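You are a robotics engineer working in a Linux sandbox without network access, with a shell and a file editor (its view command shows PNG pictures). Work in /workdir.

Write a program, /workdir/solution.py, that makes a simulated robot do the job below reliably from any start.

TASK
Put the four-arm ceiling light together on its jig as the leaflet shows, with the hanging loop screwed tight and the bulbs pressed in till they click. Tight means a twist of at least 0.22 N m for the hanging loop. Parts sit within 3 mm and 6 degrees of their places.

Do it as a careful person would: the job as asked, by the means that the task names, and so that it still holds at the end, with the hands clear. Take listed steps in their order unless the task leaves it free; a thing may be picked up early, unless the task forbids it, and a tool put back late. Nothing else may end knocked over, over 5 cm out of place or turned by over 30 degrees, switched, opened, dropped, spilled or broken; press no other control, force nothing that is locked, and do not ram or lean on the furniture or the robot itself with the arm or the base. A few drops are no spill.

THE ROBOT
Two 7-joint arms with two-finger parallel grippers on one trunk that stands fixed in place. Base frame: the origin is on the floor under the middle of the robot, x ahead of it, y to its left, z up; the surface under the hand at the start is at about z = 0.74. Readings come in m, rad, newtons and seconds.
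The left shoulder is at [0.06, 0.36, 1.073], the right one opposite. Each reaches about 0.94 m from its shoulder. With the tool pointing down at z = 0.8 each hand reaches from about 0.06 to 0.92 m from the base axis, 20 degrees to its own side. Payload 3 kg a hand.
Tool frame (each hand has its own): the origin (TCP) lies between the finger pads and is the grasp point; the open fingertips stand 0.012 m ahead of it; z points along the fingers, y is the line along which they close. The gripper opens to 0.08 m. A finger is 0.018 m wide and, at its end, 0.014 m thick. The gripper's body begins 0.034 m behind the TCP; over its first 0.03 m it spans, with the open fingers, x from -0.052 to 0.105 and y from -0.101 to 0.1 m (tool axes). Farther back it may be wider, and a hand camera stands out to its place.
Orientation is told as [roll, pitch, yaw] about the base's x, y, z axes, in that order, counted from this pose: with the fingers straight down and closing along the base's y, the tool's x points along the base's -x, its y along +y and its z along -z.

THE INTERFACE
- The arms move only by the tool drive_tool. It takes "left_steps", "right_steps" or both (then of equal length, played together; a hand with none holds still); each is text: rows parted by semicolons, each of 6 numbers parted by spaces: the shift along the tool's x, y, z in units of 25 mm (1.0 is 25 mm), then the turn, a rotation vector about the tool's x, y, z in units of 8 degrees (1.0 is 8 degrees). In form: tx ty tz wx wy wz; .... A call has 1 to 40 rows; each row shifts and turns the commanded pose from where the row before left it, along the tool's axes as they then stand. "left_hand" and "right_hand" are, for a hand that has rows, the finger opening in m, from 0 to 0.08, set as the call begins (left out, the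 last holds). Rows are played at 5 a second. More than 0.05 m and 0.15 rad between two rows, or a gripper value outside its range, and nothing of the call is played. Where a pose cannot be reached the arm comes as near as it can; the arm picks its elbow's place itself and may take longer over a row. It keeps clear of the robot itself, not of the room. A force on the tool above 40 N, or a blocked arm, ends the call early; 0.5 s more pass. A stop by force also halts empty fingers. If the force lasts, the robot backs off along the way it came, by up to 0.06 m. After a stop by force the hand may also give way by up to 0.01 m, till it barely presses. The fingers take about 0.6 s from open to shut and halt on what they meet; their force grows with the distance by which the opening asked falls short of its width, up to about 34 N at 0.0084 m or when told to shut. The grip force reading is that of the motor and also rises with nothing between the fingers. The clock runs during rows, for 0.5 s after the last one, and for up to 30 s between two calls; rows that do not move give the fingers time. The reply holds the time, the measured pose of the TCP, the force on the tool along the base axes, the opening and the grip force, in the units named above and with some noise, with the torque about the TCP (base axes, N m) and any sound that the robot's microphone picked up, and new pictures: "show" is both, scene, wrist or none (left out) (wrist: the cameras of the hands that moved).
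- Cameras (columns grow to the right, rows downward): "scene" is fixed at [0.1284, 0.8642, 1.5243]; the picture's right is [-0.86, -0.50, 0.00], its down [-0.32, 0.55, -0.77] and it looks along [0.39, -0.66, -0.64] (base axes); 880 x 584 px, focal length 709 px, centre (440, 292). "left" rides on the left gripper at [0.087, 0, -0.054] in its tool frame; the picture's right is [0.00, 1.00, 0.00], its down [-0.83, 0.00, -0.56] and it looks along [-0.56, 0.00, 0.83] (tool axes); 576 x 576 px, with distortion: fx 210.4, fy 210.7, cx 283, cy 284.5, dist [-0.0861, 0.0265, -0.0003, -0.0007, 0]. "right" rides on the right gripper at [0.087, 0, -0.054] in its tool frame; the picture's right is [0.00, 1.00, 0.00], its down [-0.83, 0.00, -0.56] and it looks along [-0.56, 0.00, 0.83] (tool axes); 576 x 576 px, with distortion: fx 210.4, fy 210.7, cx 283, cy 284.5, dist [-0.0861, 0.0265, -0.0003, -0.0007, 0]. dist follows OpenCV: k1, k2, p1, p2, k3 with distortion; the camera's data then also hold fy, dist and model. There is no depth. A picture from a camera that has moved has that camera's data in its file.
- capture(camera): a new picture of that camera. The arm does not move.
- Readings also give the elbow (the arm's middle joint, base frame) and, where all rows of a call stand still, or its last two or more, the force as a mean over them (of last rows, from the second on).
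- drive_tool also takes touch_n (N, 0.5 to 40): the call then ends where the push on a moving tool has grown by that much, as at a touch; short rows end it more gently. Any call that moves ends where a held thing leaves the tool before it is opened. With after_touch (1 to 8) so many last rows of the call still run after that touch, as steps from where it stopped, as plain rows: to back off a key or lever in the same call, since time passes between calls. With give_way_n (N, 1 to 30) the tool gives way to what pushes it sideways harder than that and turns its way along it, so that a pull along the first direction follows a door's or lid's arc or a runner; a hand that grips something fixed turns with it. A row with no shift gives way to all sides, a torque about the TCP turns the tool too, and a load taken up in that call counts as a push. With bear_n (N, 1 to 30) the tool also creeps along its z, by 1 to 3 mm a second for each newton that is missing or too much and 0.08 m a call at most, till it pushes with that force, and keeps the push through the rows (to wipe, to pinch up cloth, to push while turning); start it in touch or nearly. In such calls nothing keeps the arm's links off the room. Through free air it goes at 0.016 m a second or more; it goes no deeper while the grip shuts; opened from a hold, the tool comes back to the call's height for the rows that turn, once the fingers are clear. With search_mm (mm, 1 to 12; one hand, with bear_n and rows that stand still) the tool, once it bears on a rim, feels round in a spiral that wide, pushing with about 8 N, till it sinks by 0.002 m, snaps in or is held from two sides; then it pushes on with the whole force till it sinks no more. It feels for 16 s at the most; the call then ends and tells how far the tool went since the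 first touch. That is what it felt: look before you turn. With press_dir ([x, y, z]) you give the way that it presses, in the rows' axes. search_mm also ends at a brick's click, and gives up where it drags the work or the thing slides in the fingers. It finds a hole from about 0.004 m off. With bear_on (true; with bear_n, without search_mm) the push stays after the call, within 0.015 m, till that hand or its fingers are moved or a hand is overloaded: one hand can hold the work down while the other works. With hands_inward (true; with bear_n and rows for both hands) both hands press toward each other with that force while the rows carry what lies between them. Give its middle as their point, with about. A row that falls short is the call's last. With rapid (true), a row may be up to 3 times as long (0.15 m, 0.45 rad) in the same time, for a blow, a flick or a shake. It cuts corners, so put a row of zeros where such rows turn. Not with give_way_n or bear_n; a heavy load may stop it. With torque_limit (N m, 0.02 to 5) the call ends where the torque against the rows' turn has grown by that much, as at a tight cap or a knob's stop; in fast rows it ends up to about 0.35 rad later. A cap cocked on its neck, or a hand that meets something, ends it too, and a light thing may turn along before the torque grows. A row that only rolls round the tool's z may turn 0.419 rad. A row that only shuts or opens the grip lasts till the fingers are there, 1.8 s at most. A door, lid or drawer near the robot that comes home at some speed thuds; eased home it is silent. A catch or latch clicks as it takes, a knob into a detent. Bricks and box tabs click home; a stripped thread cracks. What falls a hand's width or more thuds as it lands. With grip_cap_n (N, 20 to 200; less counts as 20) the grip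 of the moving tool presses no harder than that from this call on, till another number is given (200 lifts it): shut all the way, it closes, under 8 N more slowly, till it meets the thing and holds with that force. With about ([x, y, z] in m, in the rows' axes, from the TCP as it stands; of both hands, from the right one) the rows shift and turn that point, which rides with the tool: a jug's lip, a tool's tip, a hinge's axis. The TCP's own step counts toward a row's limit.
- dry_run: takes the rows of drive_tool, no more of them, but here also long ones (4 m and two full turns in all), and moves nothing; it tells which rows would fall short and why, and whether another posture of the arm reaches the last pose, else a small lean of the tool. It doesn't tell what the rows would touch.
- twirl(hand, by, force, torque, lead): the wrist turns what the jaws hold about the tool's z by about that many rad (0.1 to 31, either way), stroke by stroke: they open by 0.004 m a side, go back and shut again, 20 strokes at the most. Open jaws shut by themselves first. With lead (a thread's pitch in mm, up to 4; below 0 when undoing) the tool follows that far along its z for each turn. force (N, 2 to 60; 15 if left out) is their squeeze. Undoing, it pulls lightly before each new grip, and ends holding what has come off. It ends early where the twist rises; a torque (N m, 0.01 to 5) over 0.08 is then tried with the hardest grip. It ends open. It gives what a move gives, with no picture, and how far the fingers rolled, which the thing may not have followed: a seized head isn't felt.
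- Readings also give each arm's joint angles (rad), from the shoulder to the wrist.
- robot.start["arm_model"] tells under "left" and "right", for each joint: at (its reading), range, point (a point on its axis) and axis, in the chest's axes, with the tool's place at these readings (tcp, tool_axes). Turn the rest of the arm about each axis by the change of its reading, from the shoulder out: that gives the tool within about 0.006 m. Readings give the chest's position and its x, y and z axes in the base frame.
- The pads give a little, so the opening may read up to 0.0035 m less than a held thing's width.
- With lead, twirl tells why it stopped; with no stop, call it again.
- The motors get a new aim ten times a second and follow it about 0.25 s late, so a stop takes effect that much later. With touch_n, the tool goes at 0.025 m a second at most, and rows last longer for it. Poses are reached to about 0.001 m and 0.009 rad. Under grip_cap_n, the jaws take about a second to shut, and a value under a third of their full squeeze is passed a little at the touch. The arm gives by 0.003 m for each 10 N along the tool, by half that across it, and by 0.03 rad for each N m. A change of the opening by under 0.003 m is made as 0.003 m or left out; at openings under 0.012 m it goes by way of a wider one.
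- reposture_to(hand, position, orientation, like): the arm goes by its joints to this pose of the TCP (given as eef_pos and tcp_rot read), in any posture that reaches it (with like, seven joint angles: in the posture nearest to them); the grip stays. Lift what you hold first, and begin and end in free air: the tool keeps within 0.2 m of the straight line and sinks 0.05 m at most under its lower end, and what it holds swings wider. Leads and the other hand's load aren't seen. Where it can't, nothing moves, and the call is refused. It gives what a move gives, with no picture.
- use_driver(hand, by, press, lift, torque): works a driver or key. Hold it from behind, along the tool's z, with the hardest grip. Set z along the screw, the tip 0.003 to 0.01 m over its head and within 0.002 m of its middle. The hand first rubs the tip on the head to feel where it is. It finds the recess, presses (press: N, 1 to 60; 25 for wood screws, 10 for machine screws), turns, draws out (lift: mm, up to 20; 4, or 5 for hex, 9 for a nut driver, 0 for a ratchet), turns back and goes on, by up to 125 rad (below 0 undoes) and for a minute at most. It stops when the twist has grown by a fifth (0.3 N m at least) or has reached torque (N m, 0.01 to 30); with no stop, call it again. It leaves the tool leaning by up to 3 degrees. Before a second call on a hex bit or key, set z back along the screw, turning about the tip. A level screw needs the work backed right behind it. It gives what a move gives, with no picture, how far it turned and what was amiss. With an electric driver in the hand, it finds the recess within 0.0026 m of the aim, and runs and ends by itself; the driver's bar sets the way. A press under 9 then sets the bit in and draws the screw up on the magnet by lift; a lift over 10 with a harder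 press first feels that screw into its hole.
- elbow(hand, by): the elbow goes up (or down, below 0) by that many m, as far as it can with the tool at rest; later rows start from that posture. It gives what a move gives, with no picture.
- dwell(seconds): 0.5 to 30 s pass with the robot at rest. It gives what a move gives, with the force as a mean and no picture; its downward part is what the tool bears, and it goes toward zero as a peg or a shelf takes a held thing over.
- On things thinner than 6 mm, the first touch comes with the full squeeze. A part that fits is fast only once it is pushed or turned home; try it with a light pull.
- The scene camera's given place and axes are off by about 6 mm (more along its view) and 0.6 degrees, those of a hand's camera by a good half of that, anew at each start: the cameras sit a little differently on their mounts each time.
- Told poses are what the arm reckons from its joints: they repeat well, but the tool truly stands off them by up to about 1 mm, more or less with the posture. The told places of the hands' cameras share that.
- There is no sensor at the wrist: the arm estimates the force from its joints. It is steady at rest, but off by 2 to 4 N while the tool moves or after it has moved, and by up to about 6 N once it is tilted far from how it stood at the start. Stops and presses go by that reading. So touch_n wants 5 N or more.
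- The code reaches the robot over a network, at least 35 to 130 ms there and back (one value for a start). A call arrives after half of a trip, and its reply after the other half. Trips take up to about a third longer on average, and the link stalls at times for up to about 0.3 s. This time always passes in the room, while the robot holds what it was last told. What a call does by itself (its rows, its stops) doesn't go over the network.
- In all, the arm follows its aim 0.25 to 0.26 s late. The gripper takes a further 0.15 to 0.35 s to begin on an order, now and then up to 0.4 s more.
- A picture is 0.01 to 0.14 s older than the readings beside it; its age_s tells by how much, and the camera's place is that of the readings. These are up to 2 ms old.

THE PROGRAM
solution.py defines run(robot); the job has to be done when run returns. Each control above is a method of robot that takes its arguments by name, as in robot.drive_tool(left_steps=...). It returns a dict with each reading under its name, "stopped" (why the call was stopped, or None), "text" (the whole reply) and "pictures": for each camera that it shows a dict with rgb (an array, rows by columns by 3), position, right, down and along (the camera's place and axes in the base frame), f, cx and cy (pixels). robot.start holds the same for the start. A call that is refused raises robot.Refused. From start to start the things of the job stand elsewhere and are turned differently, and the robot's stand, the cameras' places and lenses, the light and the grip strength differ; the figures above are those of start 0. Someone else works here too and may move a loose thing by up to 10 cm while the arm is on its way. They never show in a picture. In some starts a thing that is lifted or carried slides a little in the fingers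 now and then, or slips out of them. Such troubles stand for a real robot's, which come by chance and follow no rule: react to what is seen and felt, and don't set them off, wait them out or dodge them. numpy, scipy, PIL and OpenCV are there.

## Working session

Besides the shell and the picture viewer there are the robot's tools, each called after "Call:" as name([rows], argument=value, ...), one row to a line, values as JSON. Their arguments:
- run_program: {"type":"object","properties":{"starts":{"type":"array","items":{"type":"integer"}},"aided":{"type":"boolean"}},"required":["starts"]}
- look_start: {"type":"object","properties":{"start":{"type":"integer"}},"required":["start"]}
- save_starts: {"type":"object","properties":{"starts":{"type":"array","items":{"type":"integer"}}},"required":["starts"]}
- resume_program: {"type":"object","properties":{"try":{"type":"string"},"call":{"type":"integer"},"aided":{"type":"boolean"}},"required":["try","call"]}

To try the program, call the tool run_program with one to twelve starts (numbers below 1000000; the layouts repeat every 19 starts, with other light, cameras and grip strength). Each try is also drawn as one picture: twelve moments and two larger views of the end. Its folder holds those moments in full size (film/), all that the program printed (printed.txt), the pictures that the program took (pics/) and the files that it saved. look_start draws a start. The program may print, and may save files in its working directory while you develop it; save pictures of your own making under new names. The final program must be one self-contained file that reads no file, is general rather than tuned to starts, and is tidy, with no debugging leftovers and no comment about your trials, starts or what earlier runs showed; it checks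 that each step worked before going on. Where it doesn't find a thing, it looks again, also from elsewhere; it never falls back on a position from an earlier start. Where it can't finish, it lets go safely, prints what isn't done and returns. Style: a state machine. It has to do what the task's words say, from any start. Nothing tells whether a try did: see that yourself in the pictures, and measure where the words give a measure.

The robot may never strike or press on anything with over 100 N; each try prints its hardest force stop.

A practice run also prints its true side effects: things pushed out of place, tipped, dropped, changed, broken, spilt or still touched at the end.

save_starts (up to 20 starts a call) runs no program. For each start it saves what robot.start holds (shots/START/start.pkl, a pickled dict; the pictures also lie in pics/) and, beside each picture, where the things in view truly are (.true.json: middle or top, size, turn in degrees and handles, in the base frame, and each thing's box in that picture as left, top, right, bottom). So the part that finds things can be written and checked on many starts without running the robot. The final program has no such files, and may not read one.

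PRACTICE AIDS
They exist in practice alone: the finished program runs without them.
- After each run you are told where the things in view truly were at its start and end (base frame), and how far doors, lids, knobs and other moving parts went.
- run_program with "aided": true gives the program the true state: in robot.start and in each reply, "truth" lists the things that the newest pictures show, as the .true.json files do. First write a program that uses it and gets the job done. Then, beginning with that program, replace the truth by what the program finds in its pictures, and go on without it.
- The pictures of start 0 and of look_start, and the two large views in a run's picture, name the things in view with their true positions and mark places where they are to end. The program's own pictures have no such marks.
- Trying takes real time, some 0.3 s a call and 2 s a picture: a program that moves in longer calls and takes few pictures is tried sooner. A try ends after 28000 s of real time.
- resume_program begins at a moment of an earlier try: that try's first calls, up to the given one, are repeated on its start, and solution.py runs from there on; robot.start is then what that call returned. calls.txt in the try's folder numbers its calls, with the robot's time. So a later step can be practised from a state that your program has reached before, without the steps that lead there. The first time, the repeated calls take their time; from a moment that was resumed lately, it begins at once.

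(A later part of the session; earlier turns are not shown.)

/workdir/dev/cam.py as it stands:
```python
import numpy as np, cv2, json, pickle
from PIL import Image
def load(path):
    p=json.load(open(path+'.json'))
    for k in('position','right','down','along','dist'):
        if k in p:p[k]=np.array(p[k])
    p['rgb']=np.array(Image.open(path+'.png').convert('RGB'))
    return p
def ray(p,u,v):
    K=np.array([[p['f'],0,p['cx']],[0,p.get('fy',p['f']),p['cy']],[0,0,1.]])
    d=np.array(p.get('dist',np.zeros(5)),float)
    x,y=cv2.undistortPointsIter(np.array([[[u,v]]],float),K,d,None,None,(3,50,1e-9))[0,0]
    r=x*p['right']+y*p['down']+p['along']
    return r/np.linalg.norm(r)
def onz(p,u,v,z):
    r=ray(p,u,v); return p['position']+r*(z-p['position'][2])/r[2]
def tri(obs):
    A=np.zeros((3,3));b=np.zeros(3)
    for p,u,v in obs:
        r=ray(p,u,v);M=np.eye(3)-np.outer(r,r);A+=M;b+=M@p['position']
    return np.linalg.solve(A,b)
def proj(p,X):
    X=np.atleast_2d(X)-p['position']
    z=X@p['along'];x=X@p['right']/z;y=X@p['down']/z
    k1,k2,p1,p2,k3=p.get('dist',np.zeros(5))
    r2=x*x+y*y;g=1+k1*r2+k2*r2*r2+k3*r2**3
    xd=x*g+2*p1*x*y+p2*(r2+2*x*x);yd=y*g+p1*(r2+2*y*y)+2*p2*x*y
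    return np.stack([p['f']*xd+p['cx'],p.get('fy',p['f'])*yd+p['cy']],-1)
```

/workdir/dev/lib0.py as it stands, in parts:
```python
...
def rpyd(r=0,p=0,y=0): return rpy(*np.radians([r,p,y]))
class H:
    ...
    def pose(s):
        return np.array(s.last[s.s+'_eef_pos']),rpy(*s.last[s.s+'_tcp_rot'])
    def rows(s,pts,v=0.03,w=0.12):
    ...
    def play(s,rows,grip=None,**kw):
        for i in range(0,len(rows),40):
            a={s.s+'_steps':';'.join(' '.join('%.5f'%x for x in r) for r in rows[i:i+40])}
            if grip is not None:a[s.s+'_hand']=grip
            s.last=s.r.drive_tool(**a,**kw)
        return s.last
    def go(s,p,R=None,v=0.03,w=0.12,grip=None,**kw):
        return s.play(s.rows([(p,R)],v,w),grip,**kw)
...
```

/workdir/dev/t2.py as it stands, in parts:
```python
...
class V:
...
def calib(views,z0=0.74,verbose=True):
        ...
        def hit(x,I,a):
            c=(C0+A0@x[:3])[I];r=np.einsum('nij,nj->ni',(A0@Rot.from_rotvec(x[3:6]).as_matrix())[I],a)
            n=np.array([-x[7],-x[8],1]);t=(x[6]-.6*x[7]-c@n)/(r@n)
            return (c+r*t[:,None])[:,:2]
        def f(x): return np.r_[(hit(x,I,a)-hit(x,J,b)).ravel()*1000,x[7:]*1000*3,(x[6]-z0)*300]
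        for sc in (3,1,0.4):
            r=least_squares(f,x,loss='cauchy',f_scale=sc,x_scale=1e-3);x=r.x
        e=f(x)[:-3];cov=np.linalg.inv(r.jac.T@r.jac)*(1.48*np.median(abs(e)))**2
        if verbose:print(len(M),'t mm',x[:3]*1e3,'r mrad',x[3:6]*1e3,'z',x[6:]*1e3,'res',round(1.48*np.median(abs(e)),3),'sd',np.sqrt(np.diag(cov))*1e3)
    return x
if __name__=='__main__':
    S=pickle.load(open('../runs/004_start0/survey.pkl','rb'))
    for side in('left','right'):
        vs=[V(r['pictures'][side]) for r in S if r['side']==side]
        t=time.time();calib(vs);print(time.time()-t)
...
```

View /workdir/dev/a.png

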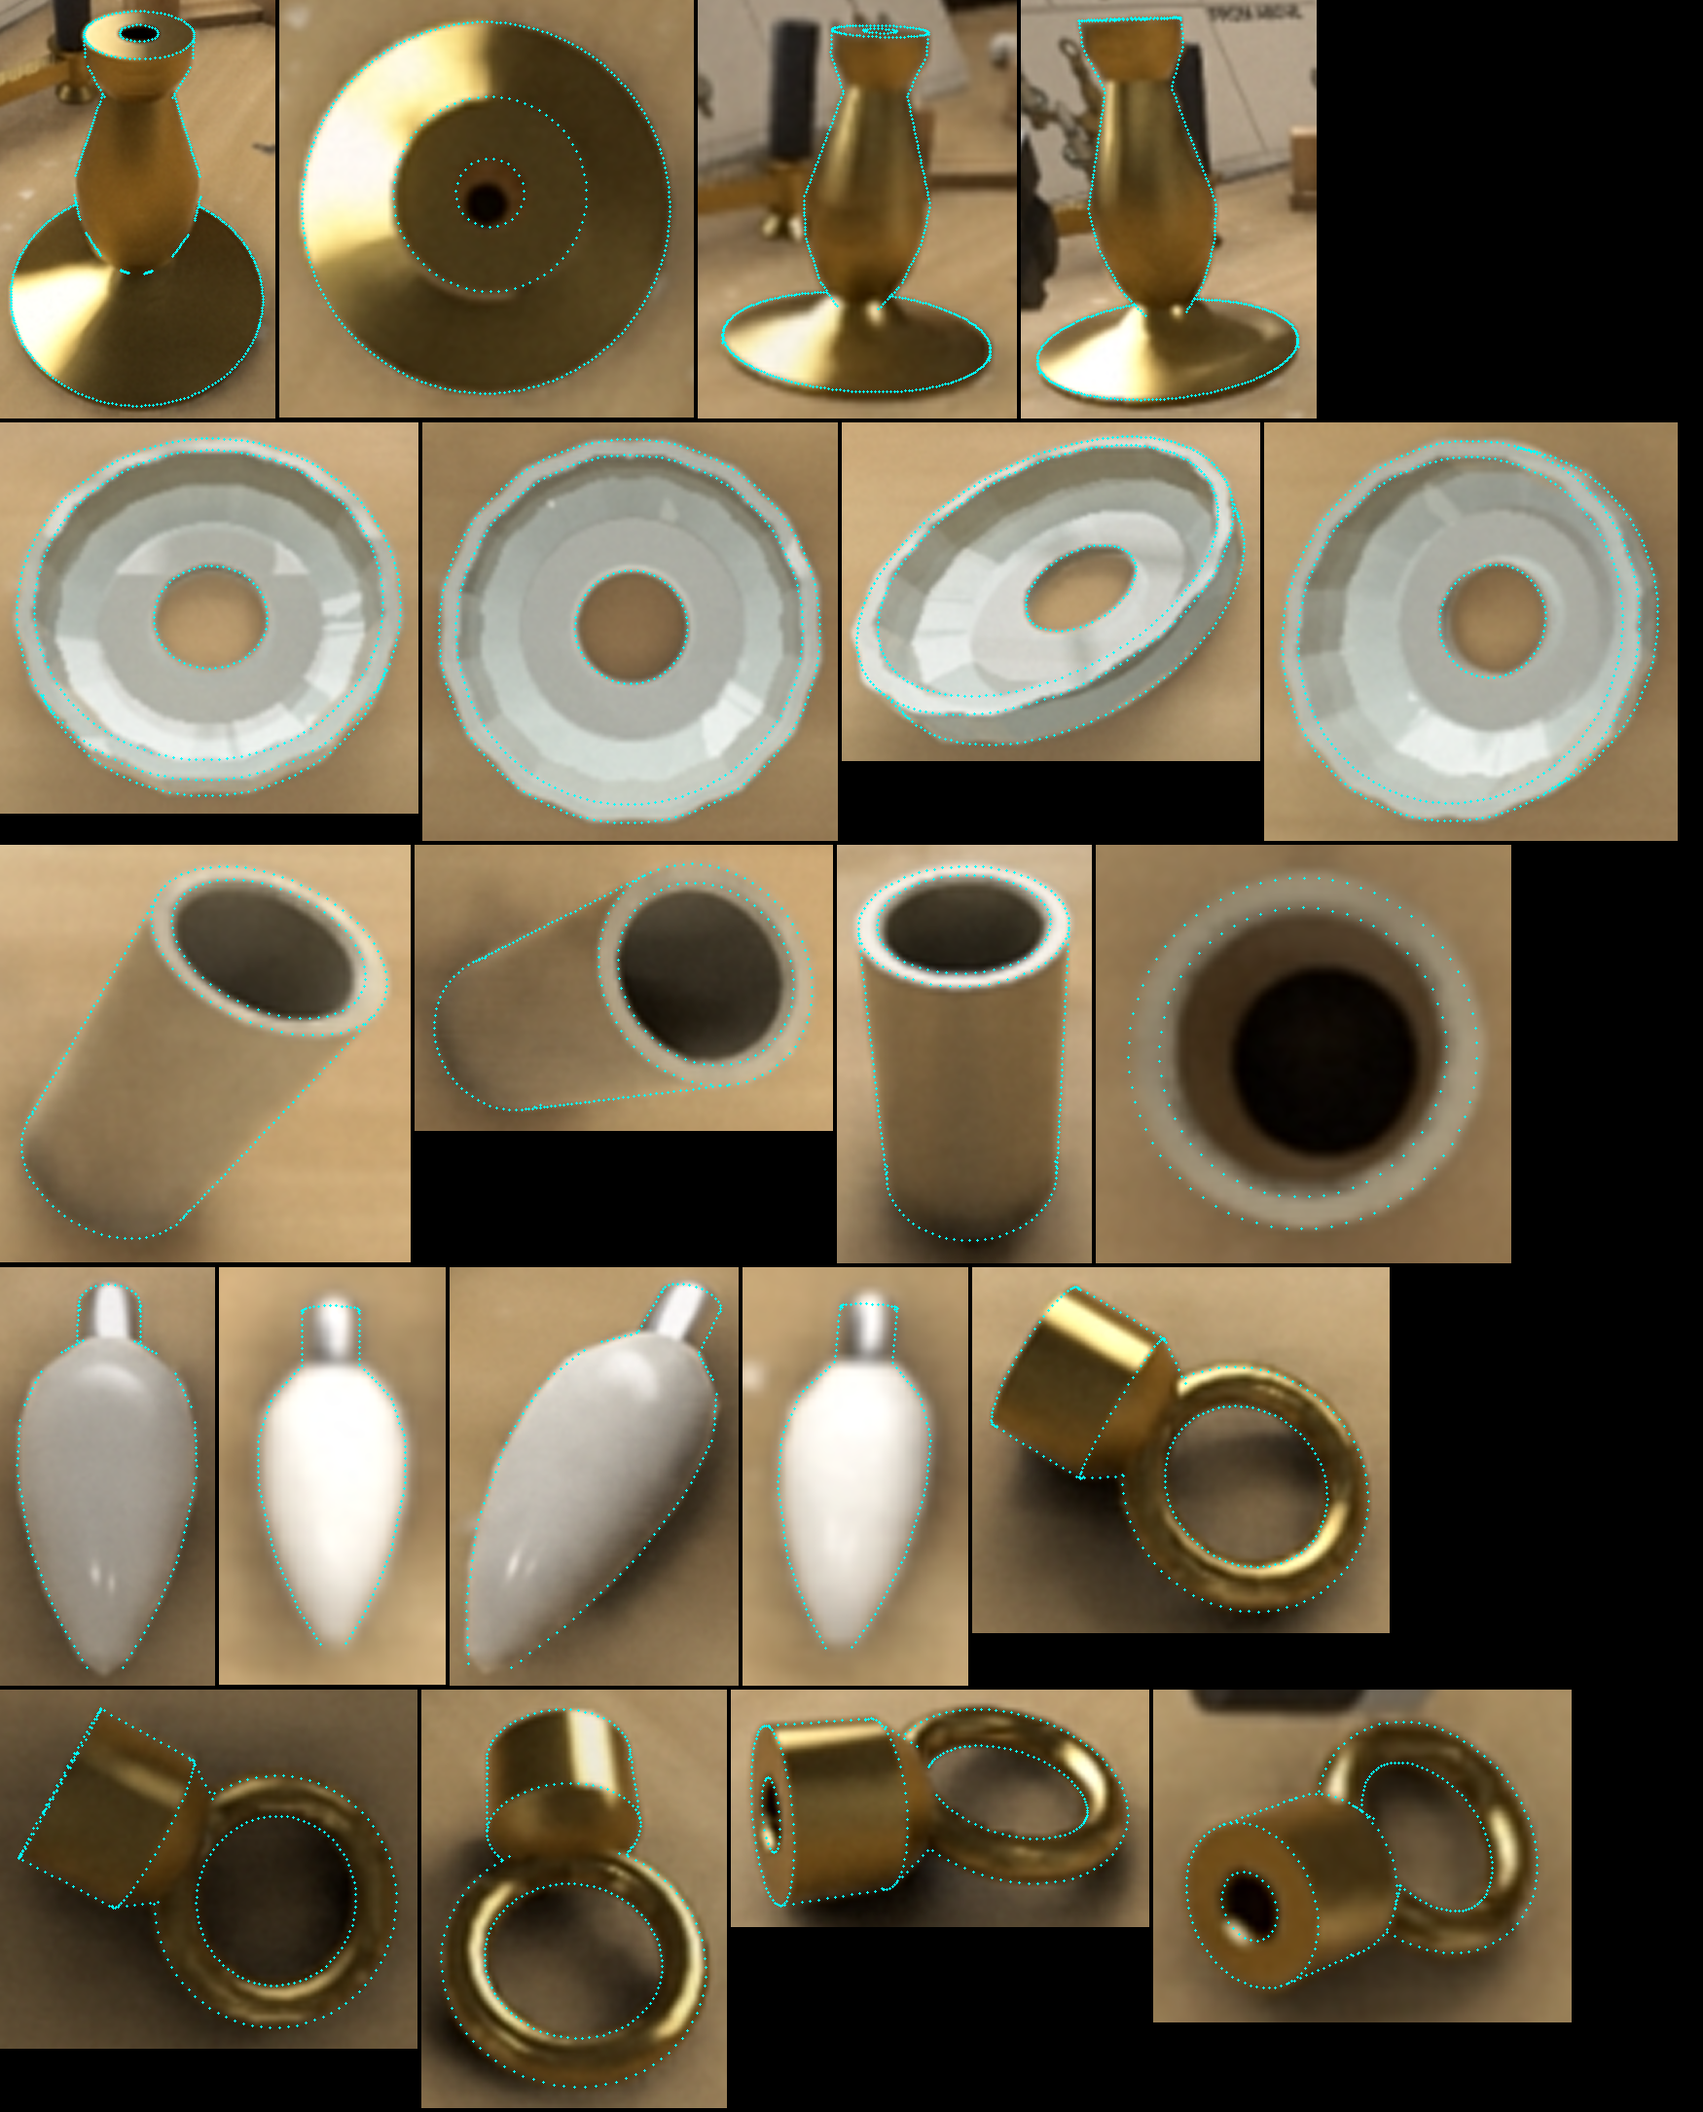

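```bash
cd /workdir/dev; cat > t4.py <<'EOF'
import re
src=open('t2.py').read().split("if __name__")[0]
src=src.replace("    return x\n","    return x,I,J,a,b\n")
exec(src)
S=pickle.load(open('../runs/004_start0/survey.pkl','rb'));st=pickle.load(open('../shots/0/start.pkl','rb'))
def fk(m,q):
    T=np.eye(4);ax=[];pt=[]
    for a,p,d in zip(m['axis'],m['point'],np.array(q)-m['at']):
        a=np.array(a)/np.linalg.norm(a);p=np.array(p)+[0,0,1.073]
        ax.append(T[:3,:3]@a);pt.append(T[:3,:3]@p+T[:3,3])
        E=np.eye(4);E[:3,:3]=Rot.from_rotvec(a*d).as_matrix();E[:3,3]=p-E[:3,:3]@p;T=T@E
    return np.array(ax),np.array(pt),T[:3,:3]@(np.array(m['tcp'])+[0,0,1.073])+T[:3,3]
for side in('left','right'):
    rs=[r for r in S if r['side']==side];vs=[V(r['pictures'][side]) for r in rs]
    x0,I,J,a,b=calib(vs)
    F=[fk(st['arm_model'][side],r[side+'_joint angles']) for r in rs]
    print('fk err',[np.round((f[2]-r[side+'_eef_pos'])*1e3,1) for f,r in zip(F,rs)])
    A0=np.array([v.A0 for v in vs]);C0=np.array([v.c0 for v in vs])
    AX=np.array([f[0] for f in F]);LIN=np.cross(AX,C0[:,None]-np.array([f[1] for f in F]))
    for mode in('none','joints','free'):
        n={'none':0,'joints':7,'free':6*len(vs)}[mode]
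        def cams(x):
            c=C0+A0@x[:3];A=A0@Rot.from_rotvec(x[3:6]).as_matrix();e=x[7:]
            if mode=='joints': c=c+e@LIN;A=Rot.from_rotvec(e@AX).as_matrix()@A
            if mode=='free': e=e.reshape(-1,6);c=c+e[:,:3];A=Rot.from_rotvec(e[:,3:]).as_matrix()@A
            return c,A
        def hit(c,A,z,I,a):
            r=np.einsum('nij,nj->ni',A[I],a);return (c[I]+r*((z-c[I,2])/r[:,2])[:,None])[:,:2]
        def f(x):
            c,A=cams(x);return np.r_[(hit(c,A,x[6],I,a)-hit(c,A,x[6],J,b)).ravel()*1e3,x[7:]*1e3*1.0,(x[6]-.74)*300]
        x=np.r_[x0[:7],np.zeros(n)]
        x=least_squares(f,x,loss='soft_l1',f_scale=.4,x_scale=1e-3).x
        print(mode,round(1.48*np.median(abs(f(x)[:2*len(I)])),3),x[:7]*1e3);print(x[7:].reshape(-1,6 if mode=='free' else 7)*1e3 if n else '')
EOF
python3 t4.py
```

```text
810 t mm [ 2.083  1.266 -0.179] r mrad [-0.292  0.289  3.892] z [740.876   0.061  -0.201] res 0.358 sd [0.046 0.089 0.06  0.181 0.098 0.083 0.087 0.112 0.131]
804 t mm [ 2.074  1.255 -0.166] r mrad [-0.278  0.292  3.9  ] z [740.878   0.063  -0.281] res 0.335 sd [0.042 0.081 0.054 0.165 0.09  0.074 0.078 0.104 0.117]
fk err [array([-0. ,  0.2, -0.5]), array([ 0. , -0.6, -0. ]), array([-0.3, -0. , -0.5]), array([ 0.1,  0.6, -0.7]), array([ 0.2, -0.1, -0.4]), array([-0. , -0.8,  0. ]), array([ 0.5, -0.8,  0.8]), array([-0.1,  0. ,  0.2]), array([0.3, 0.1, 0.5])]
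none 0.344 [  2.056   1.173  -0.168  -0.49    0.325   3.898 740.769]

joints 0.335 [  2.148   1.194  -0.16   -0.565   0.365   3.312 740.857]
[[-0.003  0.331 -0.722 -0.361 -0.395  0.552  0.03 ]]
free 0.214 [  2.43    1.022   0.087  -0.386  -0.385   4.362 740.612]
[[ 0.112  0.052  0.074  0.325  0.228  0.025]
 [ 0.176 -0.062  0.098  0.325  0.319  0.433]
 [-0.175 -0.423 -0.095  1.733  0.161  0.064]
 [ 0.034 -0.154  0.267  1.324 -0.057 -0.023]
 [-0.192 -0.058 -0.057  0.506 -0.206  0.264]
 [-0.039  0.573 -0.054 -0.184  0.223 -0.233]
 [-0.119  0.216 -0.029  0.282  1.033 -0.151]
 [-0.109 -0.159 -0.328  0.287 -0.058  0.103]
 [ 0.417  0.138  0.045  0.371  0.253 -0.184]]
1177 t mm [-3.327 -1.297 -7.574] r mrad [-7.356 -1.128 -2.712] z [740.008   1.028  -1.675] res 0.358 sd [0.032 0.073 0.051 0.145 0.067 0.072 0.073 0.158 0.11 ]
1216 t mm [-3.334 -1.264 -7.588] r mrad [-7.309 -1.114 -2.669] z [740.065   1.043  -1.624] res 0.341 sd [0.03  0.067 0.047 0.132 0.062 0.066 0.067 0.142 0.099]
fk err [array([ 0.2,  0.5, -0.3]), array([0.3, 0.3, 0.7]), array([-0.3,  0.7,  0.2]), array([0.1, 0.1, 0.5]), array([-0.2, -0.6, -0.4]), array([-0. , -0.2, -0.2]), array([ 0.2, -0.3, -0.2]), array([-0.4, -0.4, -0.4]), array([-0.1,  0. ,  0.5])]
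none 0.414 [ -3.415  -1.077  -7.546  -6.84   -0.914  -2.801 740.461]

joints 0.264 [ -3.238  -0.752  -7.522  -6.522  -1.068  -4.052 741.248]
[[ 0.02  -0.329 -1.795 -0.532  1.274  2.037 -0.02 ]]
free 0.195 [ -3.154  -0.468  -7.545  -6.075  -1.077  -2.329 741.431]
[[-0.239  0.687 -0.119  0.385 -0.052 -0.391]
 [ 0.121  0.101 -0.114  1.516  0.299 -0.052]
 [-0.194 -0.352  0.042  1.945  0.268 -0.024]
 [-0.027 -0.187  0.339  0.045  1.65   0.495]
 [ 0.046  0.042  0.332  0.189  1.077 -0.157]
 [ 0.147  0.026  0.028  0.1    1.21   0.274]
 [ 0.198  0.055 -0.11   0.931  0.211  0.266]
 [ 0.04  -0.364 -0.201  1.106  0.01  -0.815]
 [-0.114  0.147 -0.177  0.373  1.168  0.255]]
```

```bash
cd /workdir; cat dev/lib0.py > solution.py; cat >> solution.py <<'EOF'
import pickle
def run(robot):
    out=[]
    V=[(0.45,0.52,1.04,0,0),(0.72,0.52,1.04,-80,0),(0.72,0.32,1.04,-160,0),(0.68,0.10,1.04,70,0),(0.80,0.36,1.04,0,0),(0.50,0.14,1.04,0,0)]
    for side,sg in (('left',1),('right',-1)):
        h=H(robot,side);o=H(robot,'right' if sg>0 else 'left')
        if sg>0:
            o.go([0.35,-0.5,1.12],rpyd());h.last=o.last
        else: h.last=last
        for x,y,z,yaw,pitch in V:
            p,R=h.pose();y0=h.last[side+'_tcp_rot'][2]
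            mid=rpyd(0,0,(np.degrees(y0)+sg*yaw)/2)
            q=np.array([x,sg*y,z])
            h.play(h.rows([((p+q)/2,mid),(q,rpyd(0,pitch,sg*yaw))],0.045,0.14)+[np.zeros(6)]*2,show='wrist')
            r=dict(h.last);r['side']=side;out.append(r)
        if sg>0:h.go([0.35,sg*0.5,1.12],rpyd());last=h.last
    pickle.dump((dict(robot.start),out),open('survey.pkl','wb'))
EOF
```

```text
(no output)
```

Call:
run_program(starts=[1,2,3], aided=true)

```text
start 1: the program ran to its end; ended at 49 s after 14 calls; force stops 0; side effects: none; picture: runs/005_start1/film.png
truly, at the start (base frame, m): light arm middle [0.659, 0.405, 0.777], turned -70.0 degrees; glass dish middle [0.874, -0.3, 0.747], turned 152.0 degrees; candle tube middle [0.525, -0.041, 0.76], turned -148.0 degrees; light arm middle [0.493, 0.126, 0.777], turned 60.0 degrees; glass dish middle [0.61, 0.012, 0.747], turned -150.0 degrees; candle tube middle [0.634, -0.076, 0.76], turned 45.0 degrees; light arm middle [0.808, 0.076, 0.777], turned 87.0 degrees; glass dish middle [0.694, -0.074, 0.747], turned -88.0 degrees; candle tube middle [0.821, -0.46, 0.76], turned 125.0 degrees; light arm middle [0.63, 0.135, 0.777], turned 137.0 degrees; glass dish middle [0.48, -0.314, 0.747], turned -100.0 degrees; candle tube middle [0.525, -0.158, 0.76], turned -66.0 degrees; brass column middle [0.892, 0.288, 0.783], turned 174.0 degrees; candle bulb middle [0.567, -0.421, 0.752], turned -165.0 degrees; candle bulb middle [0.665, -0.179, 0.752], turned 72.0 degrees; candle bulb middle [0.57, -0.233, 0.752], turned -58.0 degrees
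truly, at the end (base frame, m): light arm middle [0.659, 0.405, 0.777], turned -70.0 degrees; glass dish middle [0.874, -0.3, 0.747], turned 152.0 degrees; candle tube middle [0.525, -0.041, 0.76], turned -148.0 degrees; light arm middle [0.493, 0.126, 0.777], turned 60.0 degrees; glass dish middle [0.61, 0.012, 0.747], turned -150.0 degrees; candle tube middle [0.634, -0.076, 0.76], turned 45.0 degrees; light arm middle [0.808, 0.076, 0.777], turned 87.0 degrees; glass dish middle [0.694, -0.074, 0.747], turned -88.0 degrees; candle tube middle [0.821, -0.46, 0.76], turned 125.0 degrees; light arm middle [0.63, 0.135, 0.777], turned 137.0 degrees; glass dish middle [0.48, -0.314, 0.747], turned -100.0 degrees; candle tube middle [0.525, -0.158, 0.76], turned -66.0 degrees; brass column middle [0.892, 0.288, 0.783], turned 174.0 degrees; candle bulb middle [0.567, -0.421, 0.752], turned -165.0 degrees; candle bulb middle [0.665, -0.179, 0.752], turned 72.0 degrees; candle bulb middle [0.57, -0.233, 0.752], turned -58.0 degrees

start 2: the program ran to its end; ended at 49 s after 14 calls; force stops 0; side effects: none; picture: runs/005_start2/film.png
truly, at the start (base frame, m): light arm middle [0.647, 0.257, 0.777], turned -155.0 degrees; glass dish middle [0.797, 0.106, 0.747], turned 92.0 degrees; candle tube middle [0.671, -0.303, 0.76], turned 104.0 degrees; light arm middle [0.452, 0.267, 0.777], turned 32.0 degrees; glass dish middle [0.482, -0.11, 0.747], turned -171.0 degrees; candle tube middle [0.687, 0.024, 0.76], turned -44.0 degrees; light arm middle [0.542, 0.585, 0.777], turned -24.0 degrees; glass dish middle [0.604, -0.316, 0.747], turned 80.0 degrees; candle tube middle [0.755, -0.339, 0.76], turned -112.0 degrees; light arm middle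 [0.588, 0.348, 0.777], turned 0.0 degrees; glass dish middle [0.848, -0.395, 0.747], turned 48.0 degrees; candle tube middle [0.65, -0.246, 0.76], turned -179.0 degrees; brass column middle [0.747, 0.559, 0.783], turned -154.0 degrees; candle bulb middle [0.563, 0.117, 0.752], turned -134.0 degrees; candle bulb middle [0.913, -0.165, 0.752], turned 177.0 degrees; candle bulb middle [0.762, -0.187, 0.753], turned 60.0 degrees
truly, at the end (base frame, m): light arm middle [0.647, 0.257, 0.777], turned -155.0 degrees; glass dish middle [0.797, 0.106, 0.747], turned 92.0 degrees; candle tube middle [0.671, -0.303, 0.76], turned 104.0 degrees; light arm middle [0.452, 0.267, 0.777], turned 32.0 degrees; glass dish middle [0.482, -0.11, 0.747], turned -171.0 degrees; candle tube middle [0.687, 0.024, 0.76], turned -44.0 degrees; light arm middle [0.542, 0.585, 0.777], turned -24.0 degrees; glass dish middle [0.604, -0.316, 0.747], turned 80.0 degrees; candle tube middle [0.755, -0.339, 0.76], turned -112.0 degrees; light arm middle [0.588, 0.348, 0.777], turned 0.0 degrees; glass dish middle [0.848, -0.395, 0.747], turned 48.0 degrees; candle tube middle [0.65, -0.246, 0.76], turned -179.0 degrees; brass column middle [0.747, 0.559, 0.783], turned -154.0 degrees; candle bulb middle [0.563, 0.117, 0.752], turned -134.0 degrees; candle bulb middle [0.913, -0.165, 0.752], turned 177.0 degrees; candle bulb middle [0.762, -0.187, 0.753], turned 60.0 degrees

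start 3: the program ran to its end; ended at 49 s after 14 calls; force stops 0; side effects: none; picture: runs/005_start3/film.png
truly, at the start (base frame, m): light arm middle [0.499, -0.058, 0.777], turned 139.0 degrees; glass dish middle [0.562, -0.365, 0.747], turned -36.0 degrees; candle tube middle [0.715, -0.133, 0.76], turned -35.0 degrees; light arm middle [0.555, 0.066, 0.777], turned -141.0 degrees; glass dish middle [0.524, -0.477, 0.747], turned 60.0 degrees; candle tube middle [0.693, -0.211, 0.76], turned 98.0 degrees; light arm middle [0.69, 0.037, 0.777], turned 177.0 degrees; glass dish middle [0.895, -0.507, 0.747], turned -167.0 degrees; candle tube middle [0.579, -0.153, 0.76], turned 140.0 degrees; light arm middle [0.589, 0.251, 0.777], turned -56.0 degrees; glass dish middle [0.622, -0.239, 0.747], turned -93.0 degrees; candle tube middle [0.652, -0.595, 0.76], turned 167.0 degrees; brass column middle [0.874, 0.328, 0.783], turned 153.0 degrees; candle bulb middle [0.603, -0.479, 0.752], turned -33.0 degrees; candle bulb middle [0.806, -0.434, 0.752], turned -78.0 degrees; candle bulb middle [0.663, -0.344, 0.752], turned 51.0 degrees
truly, at the end (base frame, m): light arm middle [0.499, -0.058, 0.777], turned 139.0 degrees; glass dish middle [0.562, -0.365, 0.747], turned -36.0 degrees; candle tube middle [0.715, -0.133, 0.76], turned -35.0 degrees; light arm middle [0.555, 0.066, 0.777], turned -141.0 degrees; glass dish middle [0.524, -0.477, 0.747], turned 60.0 degrees; candle tube middle [0.693, -0.211, 0.76], turned 98.0 degrees; light arm middle [0.69, 0.037, 0.777], turned 177.0 degrees; glass dish middle [0.895, -0.507, 0.747], turned -167.0 degrees; candle tube middle [0.579, -0.153, 0.76], turned 140.0 degrees; light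 arm middle [0.589, 0.251, 0.777], turned -56.0 degrees; glass dish middle [0.622, -0.239, 0.747], turned -93.0 degrees; candle tube middle [0.652, -0.595, 0.76], turned 167.0 degrees; brass column middle [0.874, 0.328, 0.783], turned 153.0 degrees; candle bulb middle [0.603, -0.479, 0.752], turned -33.0 degrees; candle bulb middle [0.806, -0.434, 0.752], turned -78.0 degrees; candle bulb middle [0.663, -0.344, 0.752], turned 51.0 degrees
```

```bash
ls /workdir/runs
```

```text
002_start0
003_start0
004_start0
005_start1
005_start2
005_start3
```

Call:
run_program(starts=[4,5,6,7,8,9,10,11], aided=true)

```text
start 4: the program ran to its end; ended at 50 s after 14 calls; force stops 0; side effects: none; picture: runs/006_start4/film.png
truly, at the start (base frame, m): light arm middle [0.45, 0.267, 0.777], turned 76.0 degrees; glass dish middle [0.65, 0.012, 0.747], turned 80.0 degrees; candle tube middle [0.548, -0.079, 0.76], turned 21.0 degrees; light arm middle [0.828, 0.45, 0.777], turned -157.0 degrees; glass dish middle [0.571, -0.189, 0.747], turned -97.0 degrees; candle tube middle [0.867, -0.208, 0.76], turned -95.0 degrees; light arm middle [0.597, 0.394, 0.777], turned -172.0 degrees; glass dish middle [0.482, 0.086, 0.747], turned 58.0 degrees; candle tube middle [0.718, -0.025, 0.76], turned 168.0 degrees; light arm middle [0.589, 0.514, 0.777], turned 105.0 degrees; glass dish middle [0.675, -0.092, 0.747], turned 74.0 degrees; candle tube middle [0.817, -0.378, 0.76], turned 77.0 degrees; brass column middle [0.402, 0.486, 0.783], turned 96.0 degrees; candle bulb middle [0.485, -0.08, 0.752], turned 158.0 degrees; candle bulb middle [0.478, -0.213, 0.752], turned -81.0 degrees; candle bulb middle [0.427, -0.138, 0.752], turned 67.0 degrees
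truly, at the end (base frame, m): light arm middle [0.45, 0.267, 0.777], turned 76.0 degrees; glass dish middle [0.65, 0.012, 0.747], turned 80.0 degrees; candle tube middle [0.548, -0.079, 0.76], turned 21.0 degrees; light arm middle [0.828, 0.45, 0.777], turned -157.0 degrees; glass dish middle [0.571, -0.189, 0.747], turned -97.0 degrees; candle tube middle [0.867, -0.208, 0.76], turned -95.0 degrees; light arm middle [0.597, 0.394, 0.777], turned -172.0 degrees; glass dish middle [0.482, 0.086, 0.747], turned 58.0 degrees; candle tube middle [0.718, -0.025, 0.76], turned 168.0 degrees; light arm middle [0.589, 0.514, 0.777], turned 105.0 degrees; glass dish middle [0.675, -0.092, 0.747], turned 74.0 degrees; candle tube middle [0.817, -0.378, 0.76], turned 77.0 degrees; brass column middle [0.402, 0.486, 0.783], turned 96.0 degrees; candle bulb middle [0.485, -0.08, 0.752], turned 158.0 degrees; candle bulb middle [0.478, -0.213, 0.752], turned -81.0 degrees; candle bulb middle [0.427, -0.138, 0.752], turned 67.0 degrees

start 5: the program ran to its end; ended at 48 s after 14 calls; force stops 0; side effects: none; picture: runs/006_start5/film.png
truly, at the start (base frame, m): light arm middle [0.428, 0.058, 0.777], turned 73.0 degrees; glass dish middle [0.536, -0.15, 0.747], turned -113.0 degrees; candle tube middle [0.474, -0.237, 0.76], turned -47.0 degrees; light arm middle [0.642, 0.022, 0.777], turned -113.0 degrees; glass dish middle [0.591, -0.461, 0.747], turned -49.0 degrees; candle tube middle [0.528, 0.059, 0.76], turned 52.0 degrees; light arm middle [0.693, 0.336, 0.777], turned -95.0 degrees; glass dish middle [0.86, -0.437, 0.747], turned 14.0 degrees; candle tube middle [0.681, -0.24, 0.76], turned -46.0 degrees; light arm middle [0.686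, 0.151, 0.777], turned -59.0 degrees; glass dish middle [0.456, -0.431, 0.747], turned -39.0 degrees; candle tube middle [0.585, -0.258, 0.76], turned -116.0 degrees; brass column middle [0.873, 0.252, 0.783], turned 38.0 degrees; candle bulb middle [0.829, -0.525, 0.752], turned -109.0 degrees; candle bulb middle [0.787, -0.425, 0.752], turned 170.0 degrees; candle bulb middle [0.69, -0.349, 0.752], turned -78.0 degrees
truly, at the end (base frame, m): light arm middle [0.428, 0.058, 0.777], turned 73.0 degrees; glass dish middle [0.536, -0.15, 0.747], turned -113.0 degrees; candle tube middle [0.474, -0.237, 0.76], turned -47.0 degrees; light arm middle [0.642, 0.022, 0.777], turned -113.0 degrees; glass dish middle [0.591, -0.461, 0.747], turned -49.0 degrees; candle tube middle [0.528, 0.059, 0.76], turned 52.0 degrees; light arm middle [0.693, 0.336, 0.777], turned -95.0 degrees; glass dish middle [0.86, -0.437, 0.747], turned 14.0 degrees; candle tube middle [0.681, -0.24, 0.76], turned -46.0 degrees; light arm middle [0.686, 0.151, 0.777], turned -59.0 degrees; glass dish middle [0.456, -0.431, 0.747], turned -39.0 degrees; candle tube middle [0.585, -0.258, 0.76], turned -116.0 degrees; brass column middle [0.873, 0.252, 0.783], turned 38.0 degrees; candle bulb middle [0.829, -0.525, 0.752], turned -109.0 degrees; candle bulb middle [0.787, -0.425, 0.752], turned 170.0 degrees; candle bulb middle [0.69, -0.349, 0.752], turned -78.0 degrees

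start 6: the program ran to its end; ended at 49 s after 14 calls; force stops 0; side effects: none; picture: runs/006_start6/film.png
truly, at the start (base frame, m): light arm middle [0.533, 0.514, 0.777], turned -33.0 degrees; glass dish middle [0.587, -0.252, 0.747], turned -112.0 degrees; candle tube middle [0.562, -0.126, 0.76], turned -157.0 degrees; light arm middle [0.46, 0.17, 0.777], turned 79.0 degrees; glass dish middle [0.353, -0.092, 0.747], turned -128.0 degrees; candle tube middle [0.843, -0.135, 0.76], turned 46.0 degrees; light arm middle [0.662, 0.358, 0.777], turned 167.0 degrees; glass dish middle [0.686, -0.067, 0.747], turned 99.0 degrees; candle tube middle [0.706, -0.293, 0.76], turned 115.0 degrees; light arm middle [0.539, 0.622, 0.777], turned -27.0 degrees; glass dish middle [0.925, -0.224, 0.747], turned -165.0 degrees; candle tube middle [0.509, -0.194, 0.76], turned 125.0 degrees; brass column middle [0.748, 0.562, 0.783], turned -47.0 degrees; candle bulb middle [0.652, 0.085, 0.752], turned 24.0 degrees; candle bulb middle [0.616, -0.026, 0.752], turned 3.0 degrees; candle bulb middle [0.386, 0.106, 0.752], turned 105.0 degrees
truly, at the end (base frame, m): light arm middle [0.533, 0.514, 0.777], turned -33.0 degrees; glass dish middle [0.587, -0.252, 0.747], turned -112.0 degrees; candle tube middle [0.562, -0.126, 0.76], turned -157.0 degrees; light arm middle [0.46, 0.17, 0.777], turned 79.0 degrees; glass dish middle [0.353, -0.092, 0.747], turned -128.0 degrees; candle tube middle [0.843, -0.135, 0.76], turned 46.0 degrees; light arm middle [0.662, 0.358, 0.777], turned 167.0 degrees; glass dish middle [0.686, -0.067, 0.747], turned 99.0 degrees; candle tube middle [0.706, -0.293, 0.76], turned 115.0 degrees; light arm middle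 [0.539, 0.622, 0.777], turned -27.0 degrees; glass dish middle [0.925, -0.224, 0.747], turned -165.0 degrees; candle tube middle [0.509, -0.194, 0.76], turned 125.0 degrees; brass column middle [0.748, 0.562, 0.783], turned -47.0 degrees; candle bulb middle [0.652, 0.085, 0.752], turned 24.0 degrees; candle bulb middle [0.616, -0.026, 0.752], turned 3.0 degrees; candle bulb middle [0.386, 0.106, 0.752], turned 105.0 degrees

start 7: the program ran to its end; ended at 49 s after 14 calls; force stops 0; side effects: none; picture: runs/006_start7/film.png
truly, at the start (base frame, m): light arm middle [0.879, 0.335, 0.777], turned -29.0 degrees; glass dish middle [0.601, -0.169, 0.747], turned 112.0 degrees; candle tube middle [0.604, -0.241, 0.76], turned 82.0 degrees; light arm middle [0.664, 0.168, 0.777], turned -30.0 degrees; glass dish middle [0.566, -0.386, 0.747], turned 66.0 degrees; candle tube middle [0.817, -0.349, 0.76], turned 35.0 degrees; light arm middle [0.499, 0.055, 0.777], turned 27.0 degrees; glass dish middle [0.646, 0.057, 0.747], turned 130.0 degrees; candle tube middle [0.726, -0.2, 0.76], turned 8.0 degrees; light arm middle [0.485, 0.242, 0.777], turned 68.0 degrees; glass dish middle [0.4, -0.107, 0.747], turned 125.0 degrees; candle tube middle [0.541, -0.058, 0.76], turned -111.0 degrees; brass column middle [0.701, 0.431, 0.783], turned -99.0 degrees; candle bulb middle [0.38, -0.275, 0.752], turned -62.0 degrees; candle bulb middle [0.901, -0.431, 0.752], turned 13.0 degrees; candle bulb middle [0.641, -0.5, 0.752], turned -2.0 degrees
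truly, at the end (base frame, m): light arm middle [0.879, 0.335, 0.777], turned -29.0 degrees; glass dish middle [0.601, -0.169, 0.747], turned 112.0 degrees; candle tube middle [0.604, -0.241, 0.76], turned 82.0 degrees; light arm middle [0.664, 0.168, 0.777], turned -30.0 degrees; glass dish middle [0.566, -0.386, 0.747], turned 66.0 degrees; candle tube middle [0.817, -0.349, 0.76], turned 35.0 degrees; light arm middle [0.499, 0.055, 0.777], turned 27.0 degrees; glass dish middle [0.646, 0.057, 0.747], turned 130.0 degrees; candle tube middle [0.726, -0.2, 0.76], turned 8.0 degrees; light arm middle [0.485, 0.242, 0.777], turned 68.0 degrees; glass dish middle [0.4, -0.107, 0.747], turned 125.0 degrees; candle tube middle [0.541, -0.058, 0.76], turned -111.0 degrees; brass column middle [0.701, 0.431, 0.783], turned -99.0 degrees; candle bulb middle [0.38, -0.275, 0.752], turned -62.0 degrees; candle bulb middle [0.901, -0.431, 0.752], turned 13.0 degrees; candle bulb middle [0.641, -0.5, 0.752], turned -2.0 degrees

start 8: the program ran to its end; ended at 52 s after 14 calls; force stops 0; side effects: none; picture: runs/006_start8/film.png
truly, at the start (base frame, m): light arm middle [0.612, 0.243, 0.777], turned -22.0 degrees; glass dish middle [0.583, -0.095, 0.747], turned -5.0 degrees; candle tube middle [0.645, -0.024, 0.76], turned 150.0 degrees; light arm middle [0.782, 0.29, 0.777], turned -138.0 degrees; glass dish middle [0.665, -0.412, 0.747], turned 91.0 degrees; candle tube middle [0.587, -0.415, 0.76], turned 19.0 degrees; light arm middle [0.617, 0.368, 0.777], turned -119.0 degrees; glass dish middle [0.77, -0.054, 0.747], turned 99.0 degrees; candle tube middle [0.777, 0.114, 0.76], turned -104.0 degrees; light arm middle [0.558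, 0.026, 0.777], turned 117.0 degrees; glass dish middle [0.65, -0.187, 0.747], turned -85.0 degrees; candle tube middle [0.747, -0.252, 0.76], turned -82.0 degrees; brass column middle [0.923, 0.41, 0.783], turned -39.0 degrees; candle bulb middle [0.492, -0.233, 0.752], turned -71.0 degrees; candle bulb middle [0.892, -0.385, 0.752], turned 103.0 degrees; candle bulb middle [0.815, -0.267, 0.752], turned 56.0 degrees
truly, at the end (base frame, m): light arm middle [0.612, 0.243, 0.777], turned -22.0 degrees; glass dish middle [0.583, -0.095, 0.747], turned -5.0 degrees; candle tube middle [0.645, -0.024, 0.76], turned 150.0 degrees; light arm middle [0.782, 0.29, 0.777], turned -138.0 degrees; glass dish middle [0.665, -0.412, 0.747], turned 91.0 degrees; candle tube middle [0.587, -0.415, 0.76], turned 19.0 degrees; light arm middle [0.617, 0.368, 0.777], turned -119.0 degrees; glass dish middle [0.77, -0.054, 0.747], turned 99.0 degrees; candle tube middle [0.777, 0.114, 0.76], turned -104.0 degrees; light arm middle [0.558, 0.026, 0.777], turned 117.0 degrees; glass dish middle [0.65, -0.187, 0.747], turned -85.0 degrees; candle tube middle [0.747, -0.252, 0.76], turned -82.0 degrees; brass column middle [0.923, 0.41, 0.783], turned -39.0 degrees; candle bulb middle [0.492, -0.233, 0.752], turned -71.0 degrees; candle bulb middle [0.892, -0.385, 0.752], turned 103.0 degrees; candle bulb middle [0.815, -0.267, 0.752], turned 56.0 degrees

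start 9: the program ran to its end; ended at 50 s after 14 calls; force stops 0; side effects: none; picture: runs/006_start9/film.png
truly, at the start (base frame, m): light arm middle [0.401, 0.179, 0.777], turned 161.0 degrees; glass dish middle [0.598, -0.28, 0.747], turned 137.0 degrees; candle tube middle [0.756, -0.129, 0.76], turned 24.0 degrees; light arm middle [0.565, 0.296, 0.777], turned 63.0 degrees; glass dish middle [0.884, -0.318, 0.747], turned -174.0 degrees; candle tube middle [0.598, 0.069, 0.76], turned -78.0 degrees; light arm middle [0.647, 0.254, 0.777], turned 76.0 degrees; glass dish middle [0.699, -0.253, 0.747], turned 83.0 degrees; candle tube middle [0.515, 0.091, 0.76], turned 142.0 degrees; light arm middle [0.849, 0.313, 0.777], turned 20.0 degrees; glass dish middle [0.412, -0.222, 0.747], turned -146.0 degrees; candle tube middle [0.467, -0.051, 0.76], turned -28.0 degrees; brass column middle [0.668, 0.077, 0.783], turned 86.0 degrees; candle bulb middle [0.811, -0.317, 0.752], turned -26.0 degrees; candle bulb middle [0.62, -0.383, 0.752], turned 153.0 degrees; candle bulb middle [0.485, -0.409, 0.752], turned 18.0 degrees
truly, at the end (base frame, m): light arm middle [0.401, 0.179, 0.777], turned 161.0 degrees; glass dish middle [0.598, -0.28, 0.747], turned 137.0 degrees; candle tube middle [0.756, -0.129, 0.76], turned 24.0 degrees; light arm middle [0.565, 0.296, 0.777], turned 63.0 degrees; glass dish middle [0.884, -0.318, 0.747], turned -174.0 degrees; candle tube middle [0.598, 0.069, 0.76], turned -78.0 degrees; light arm middle [0.647, 0.254, 0.777], turned 76.0 degrees; glass dish middle [0.699, -0.253, 0.747], turned 83.0 degrees; candle tube middle [0.515, 0.091, 0.76], turned 142.0 degrees; light arm middle [0.849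, 0.313, 0.777], turned 20.0 degrees; glass dish middle [0.412, -0.222, 0.747], turned -146.0 degrees; candle tube middle [0.467, -0.051, 0.76], turned -28.0 degrees; brass column middle [0.668, 0.077, 0.783], turned 86.0 degrees; candle bulb middle [0.811, -0.317, 0.752], turned -26.0 degrees; candle bulb middle [0.62, -0.383, 0.752], turned 153.0 degrees; candle bulb middle [0.485, -0.409, 0.752], turned 18.0 degrees

start 10: the program ran to its end; ended at 49 s after 14 calls; force stops 0; side effects: none; picture: runs/006_start10/film.png
truly, at the start (base frame, m): light arm middle [0.716, 0.353, 0.777], turned -177.0 degrees; glass dish middle [0.599, -0.037, 0.747], turned -167.0 degrees; candle tube middle [0.771, -0.274, 0.76], turned 55.0 degrees; light arm middle [0.6, 0.06, 0.777], turned -12.0 degrees; glass dish middle [0.932, -0.383, 0.747], turned 28.0 degrees; candle tube middle [0.597, -0.337, 0.76], turned 125.0 degrees; light arm middle [0.778, 0.135, 0.777], turned 90.0 degrees; glass dish middle [0.511, -0.521, 0.747], turned -35.0 degrees; candle tube middle [0.662, -0.243, 0.76], turned 55.0 degrees; light arm middle [0.696, 0.206, 0.777], turned 88.0 degrees; glass dish middle [0.518, -0.164, 0.747], turned 73.0 degrees; candle tube middle [0.595, -0.172, 0.76], turned -89.0 degrees; brass column middle [0.575, 0.276, 0.783], turned 6.0 degrees; candle bulb middle [0.494, -0.266, 0.752], turned -54.0 degrees; candle bulb middle [0.534, -0.394, 0.752], turned 161.0 degrees; candle bulb middle [0.585, -0.267, 0.752], turned -136.0 degrees
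truly, at the end (base frame, m): light arm middle [0.716, 0.353, 0.777], turned -177.0 degrees; glass dish middle [0.599, -0.037, 0.747], turned -167.0 degrees; candle tube middle [0.771, -0.274, 0.76], turned 55.0 degrees; light arm middle [0.6, 0.06, 0.777], turned -12.0 degrees; glass dish middle [0.932, -0.383, 0.747], turned 28.0 degrees; candle tube middle [0.597, -0.337, 0.76], turned 125.0 degrees; light arm middle [0.778, 0.135, 0.777], turned 90.0 degrees; glass dish middle [0.511, -0.521, 0.747], turned -35.0 degrees; candle tube middle [0.662, -0.243, 0.76], turned 55.0 degrees; light arm middle [0.696, 0.206, 0.777], turned 88.0 degrees; glass dish middle [0.518, -0.164, 0.747], turned 73.0 degrees; candle tube middle [0.595, -0.172, 0.76], turned -89.0 degrees; brass column middle [0.575, 0.276, 0.783], turned 6.0 degrees; candle bulb middle [0.494, -0.266, 0.752], turned -54.0 degrees; candle bulb middle [0.534, -0.394, 0.752], turned 161.0 degrees; candle bulb middle [0.585, -0.267, 0.752], turned -136.0 degrees

start 11: the program ran to its end; ended at 49 s after 14 calls; force stops 0; side effects: none; picture: runs/006_start11/film.png
truly, at the start (base frame, m): light arm middle [0.738, 0.386, 0.777], turned -128.0 degrees; glass dish middle [0.522, 0.085, 0.747], turned -65.0 degrees; candle tube middle [0.563, -0.34, 0.76], turned -67.0 degrees; light arm middle [0.471, 0.187, 0.777], turned -15.0 degrees; glass dish middle [0.631, -0.202, 0.747], turned 159.0 degrees; candle tube middle [0.734, -0.19, 0.76], turned -66.0 degrees; light arm middle [0.638, 0.41, 0.777], turned -85.0 degrees; glass dish middle [0.538, -0.06, 0.747], turned -12.0 degrees; candle tube middle [0.622, -0.334, 0.76], turned 75.0 degrees; light arm middle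 [0.946, 0.213, 0.777], turned 178.0 degrees; glass dish middle [0.642, -0.103, 0.747], turned 170.0 degrees; candle tube middle [0.511, -0.364, 0.76], turned -78.0 degrees; brass column middle [0.657, 0.228, 0.783], turned 64.0 degrees; candle bulb middle [0.447, -0.139, 0.752], turned 175.0 degrees; candle bulb middle [0.555, -0.187, 0.752], turned 6.0 degrees; candle bulb middle [0.659, -0.483, 0.752], turned -133.0 degrees
truly, at the end (base frame, m): light arm middle [0.738, 0.386, 0.777], turned -128.0 degrees; glass dish middle [0.522, 0.085, 0.747], turned -65.0 degrees; candle tube middle [0.563, -0.34, 0.76], turned -67.0 degrees; light arm middle [0.471, 0.187, 0.777], turned -15.0 degrees; glass dish middle [0.631, -0.202, 0.747], turned 159.0 degrees; candle tube middle [0.734, -0.19, 0.76], turned -66.0 degrees; light arm middle [0.638, 0.41, 0.777], turned -85.0 degrees; glass dish middle [0.538, -0.06, 0.747], turned -12.0 degrees; candle tube middle [0.622, -0.334, 0.76], turned 75.0 degrees; light arm middle [0.946, 0.213, 0.777], turned 178.0 degrees; glass dish middle [0.642, -0.103, 0.747], turned 170.0 degrees; candle tube middle [0.511, -0.364, 0.76], turned -78.0 degrees; brass column middle [0.657, 0.228, 0.783], turned 64.0 degrees; candle bulb middle [0.447, -0.139, 0.752], turned 175.0 degrees; candle bulb middle [0.555, -0.187, 0.752], turned 6.0 degrees; candle bulb middle [0.659, -0.483, 0.752], turned -133.0 degrees
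```

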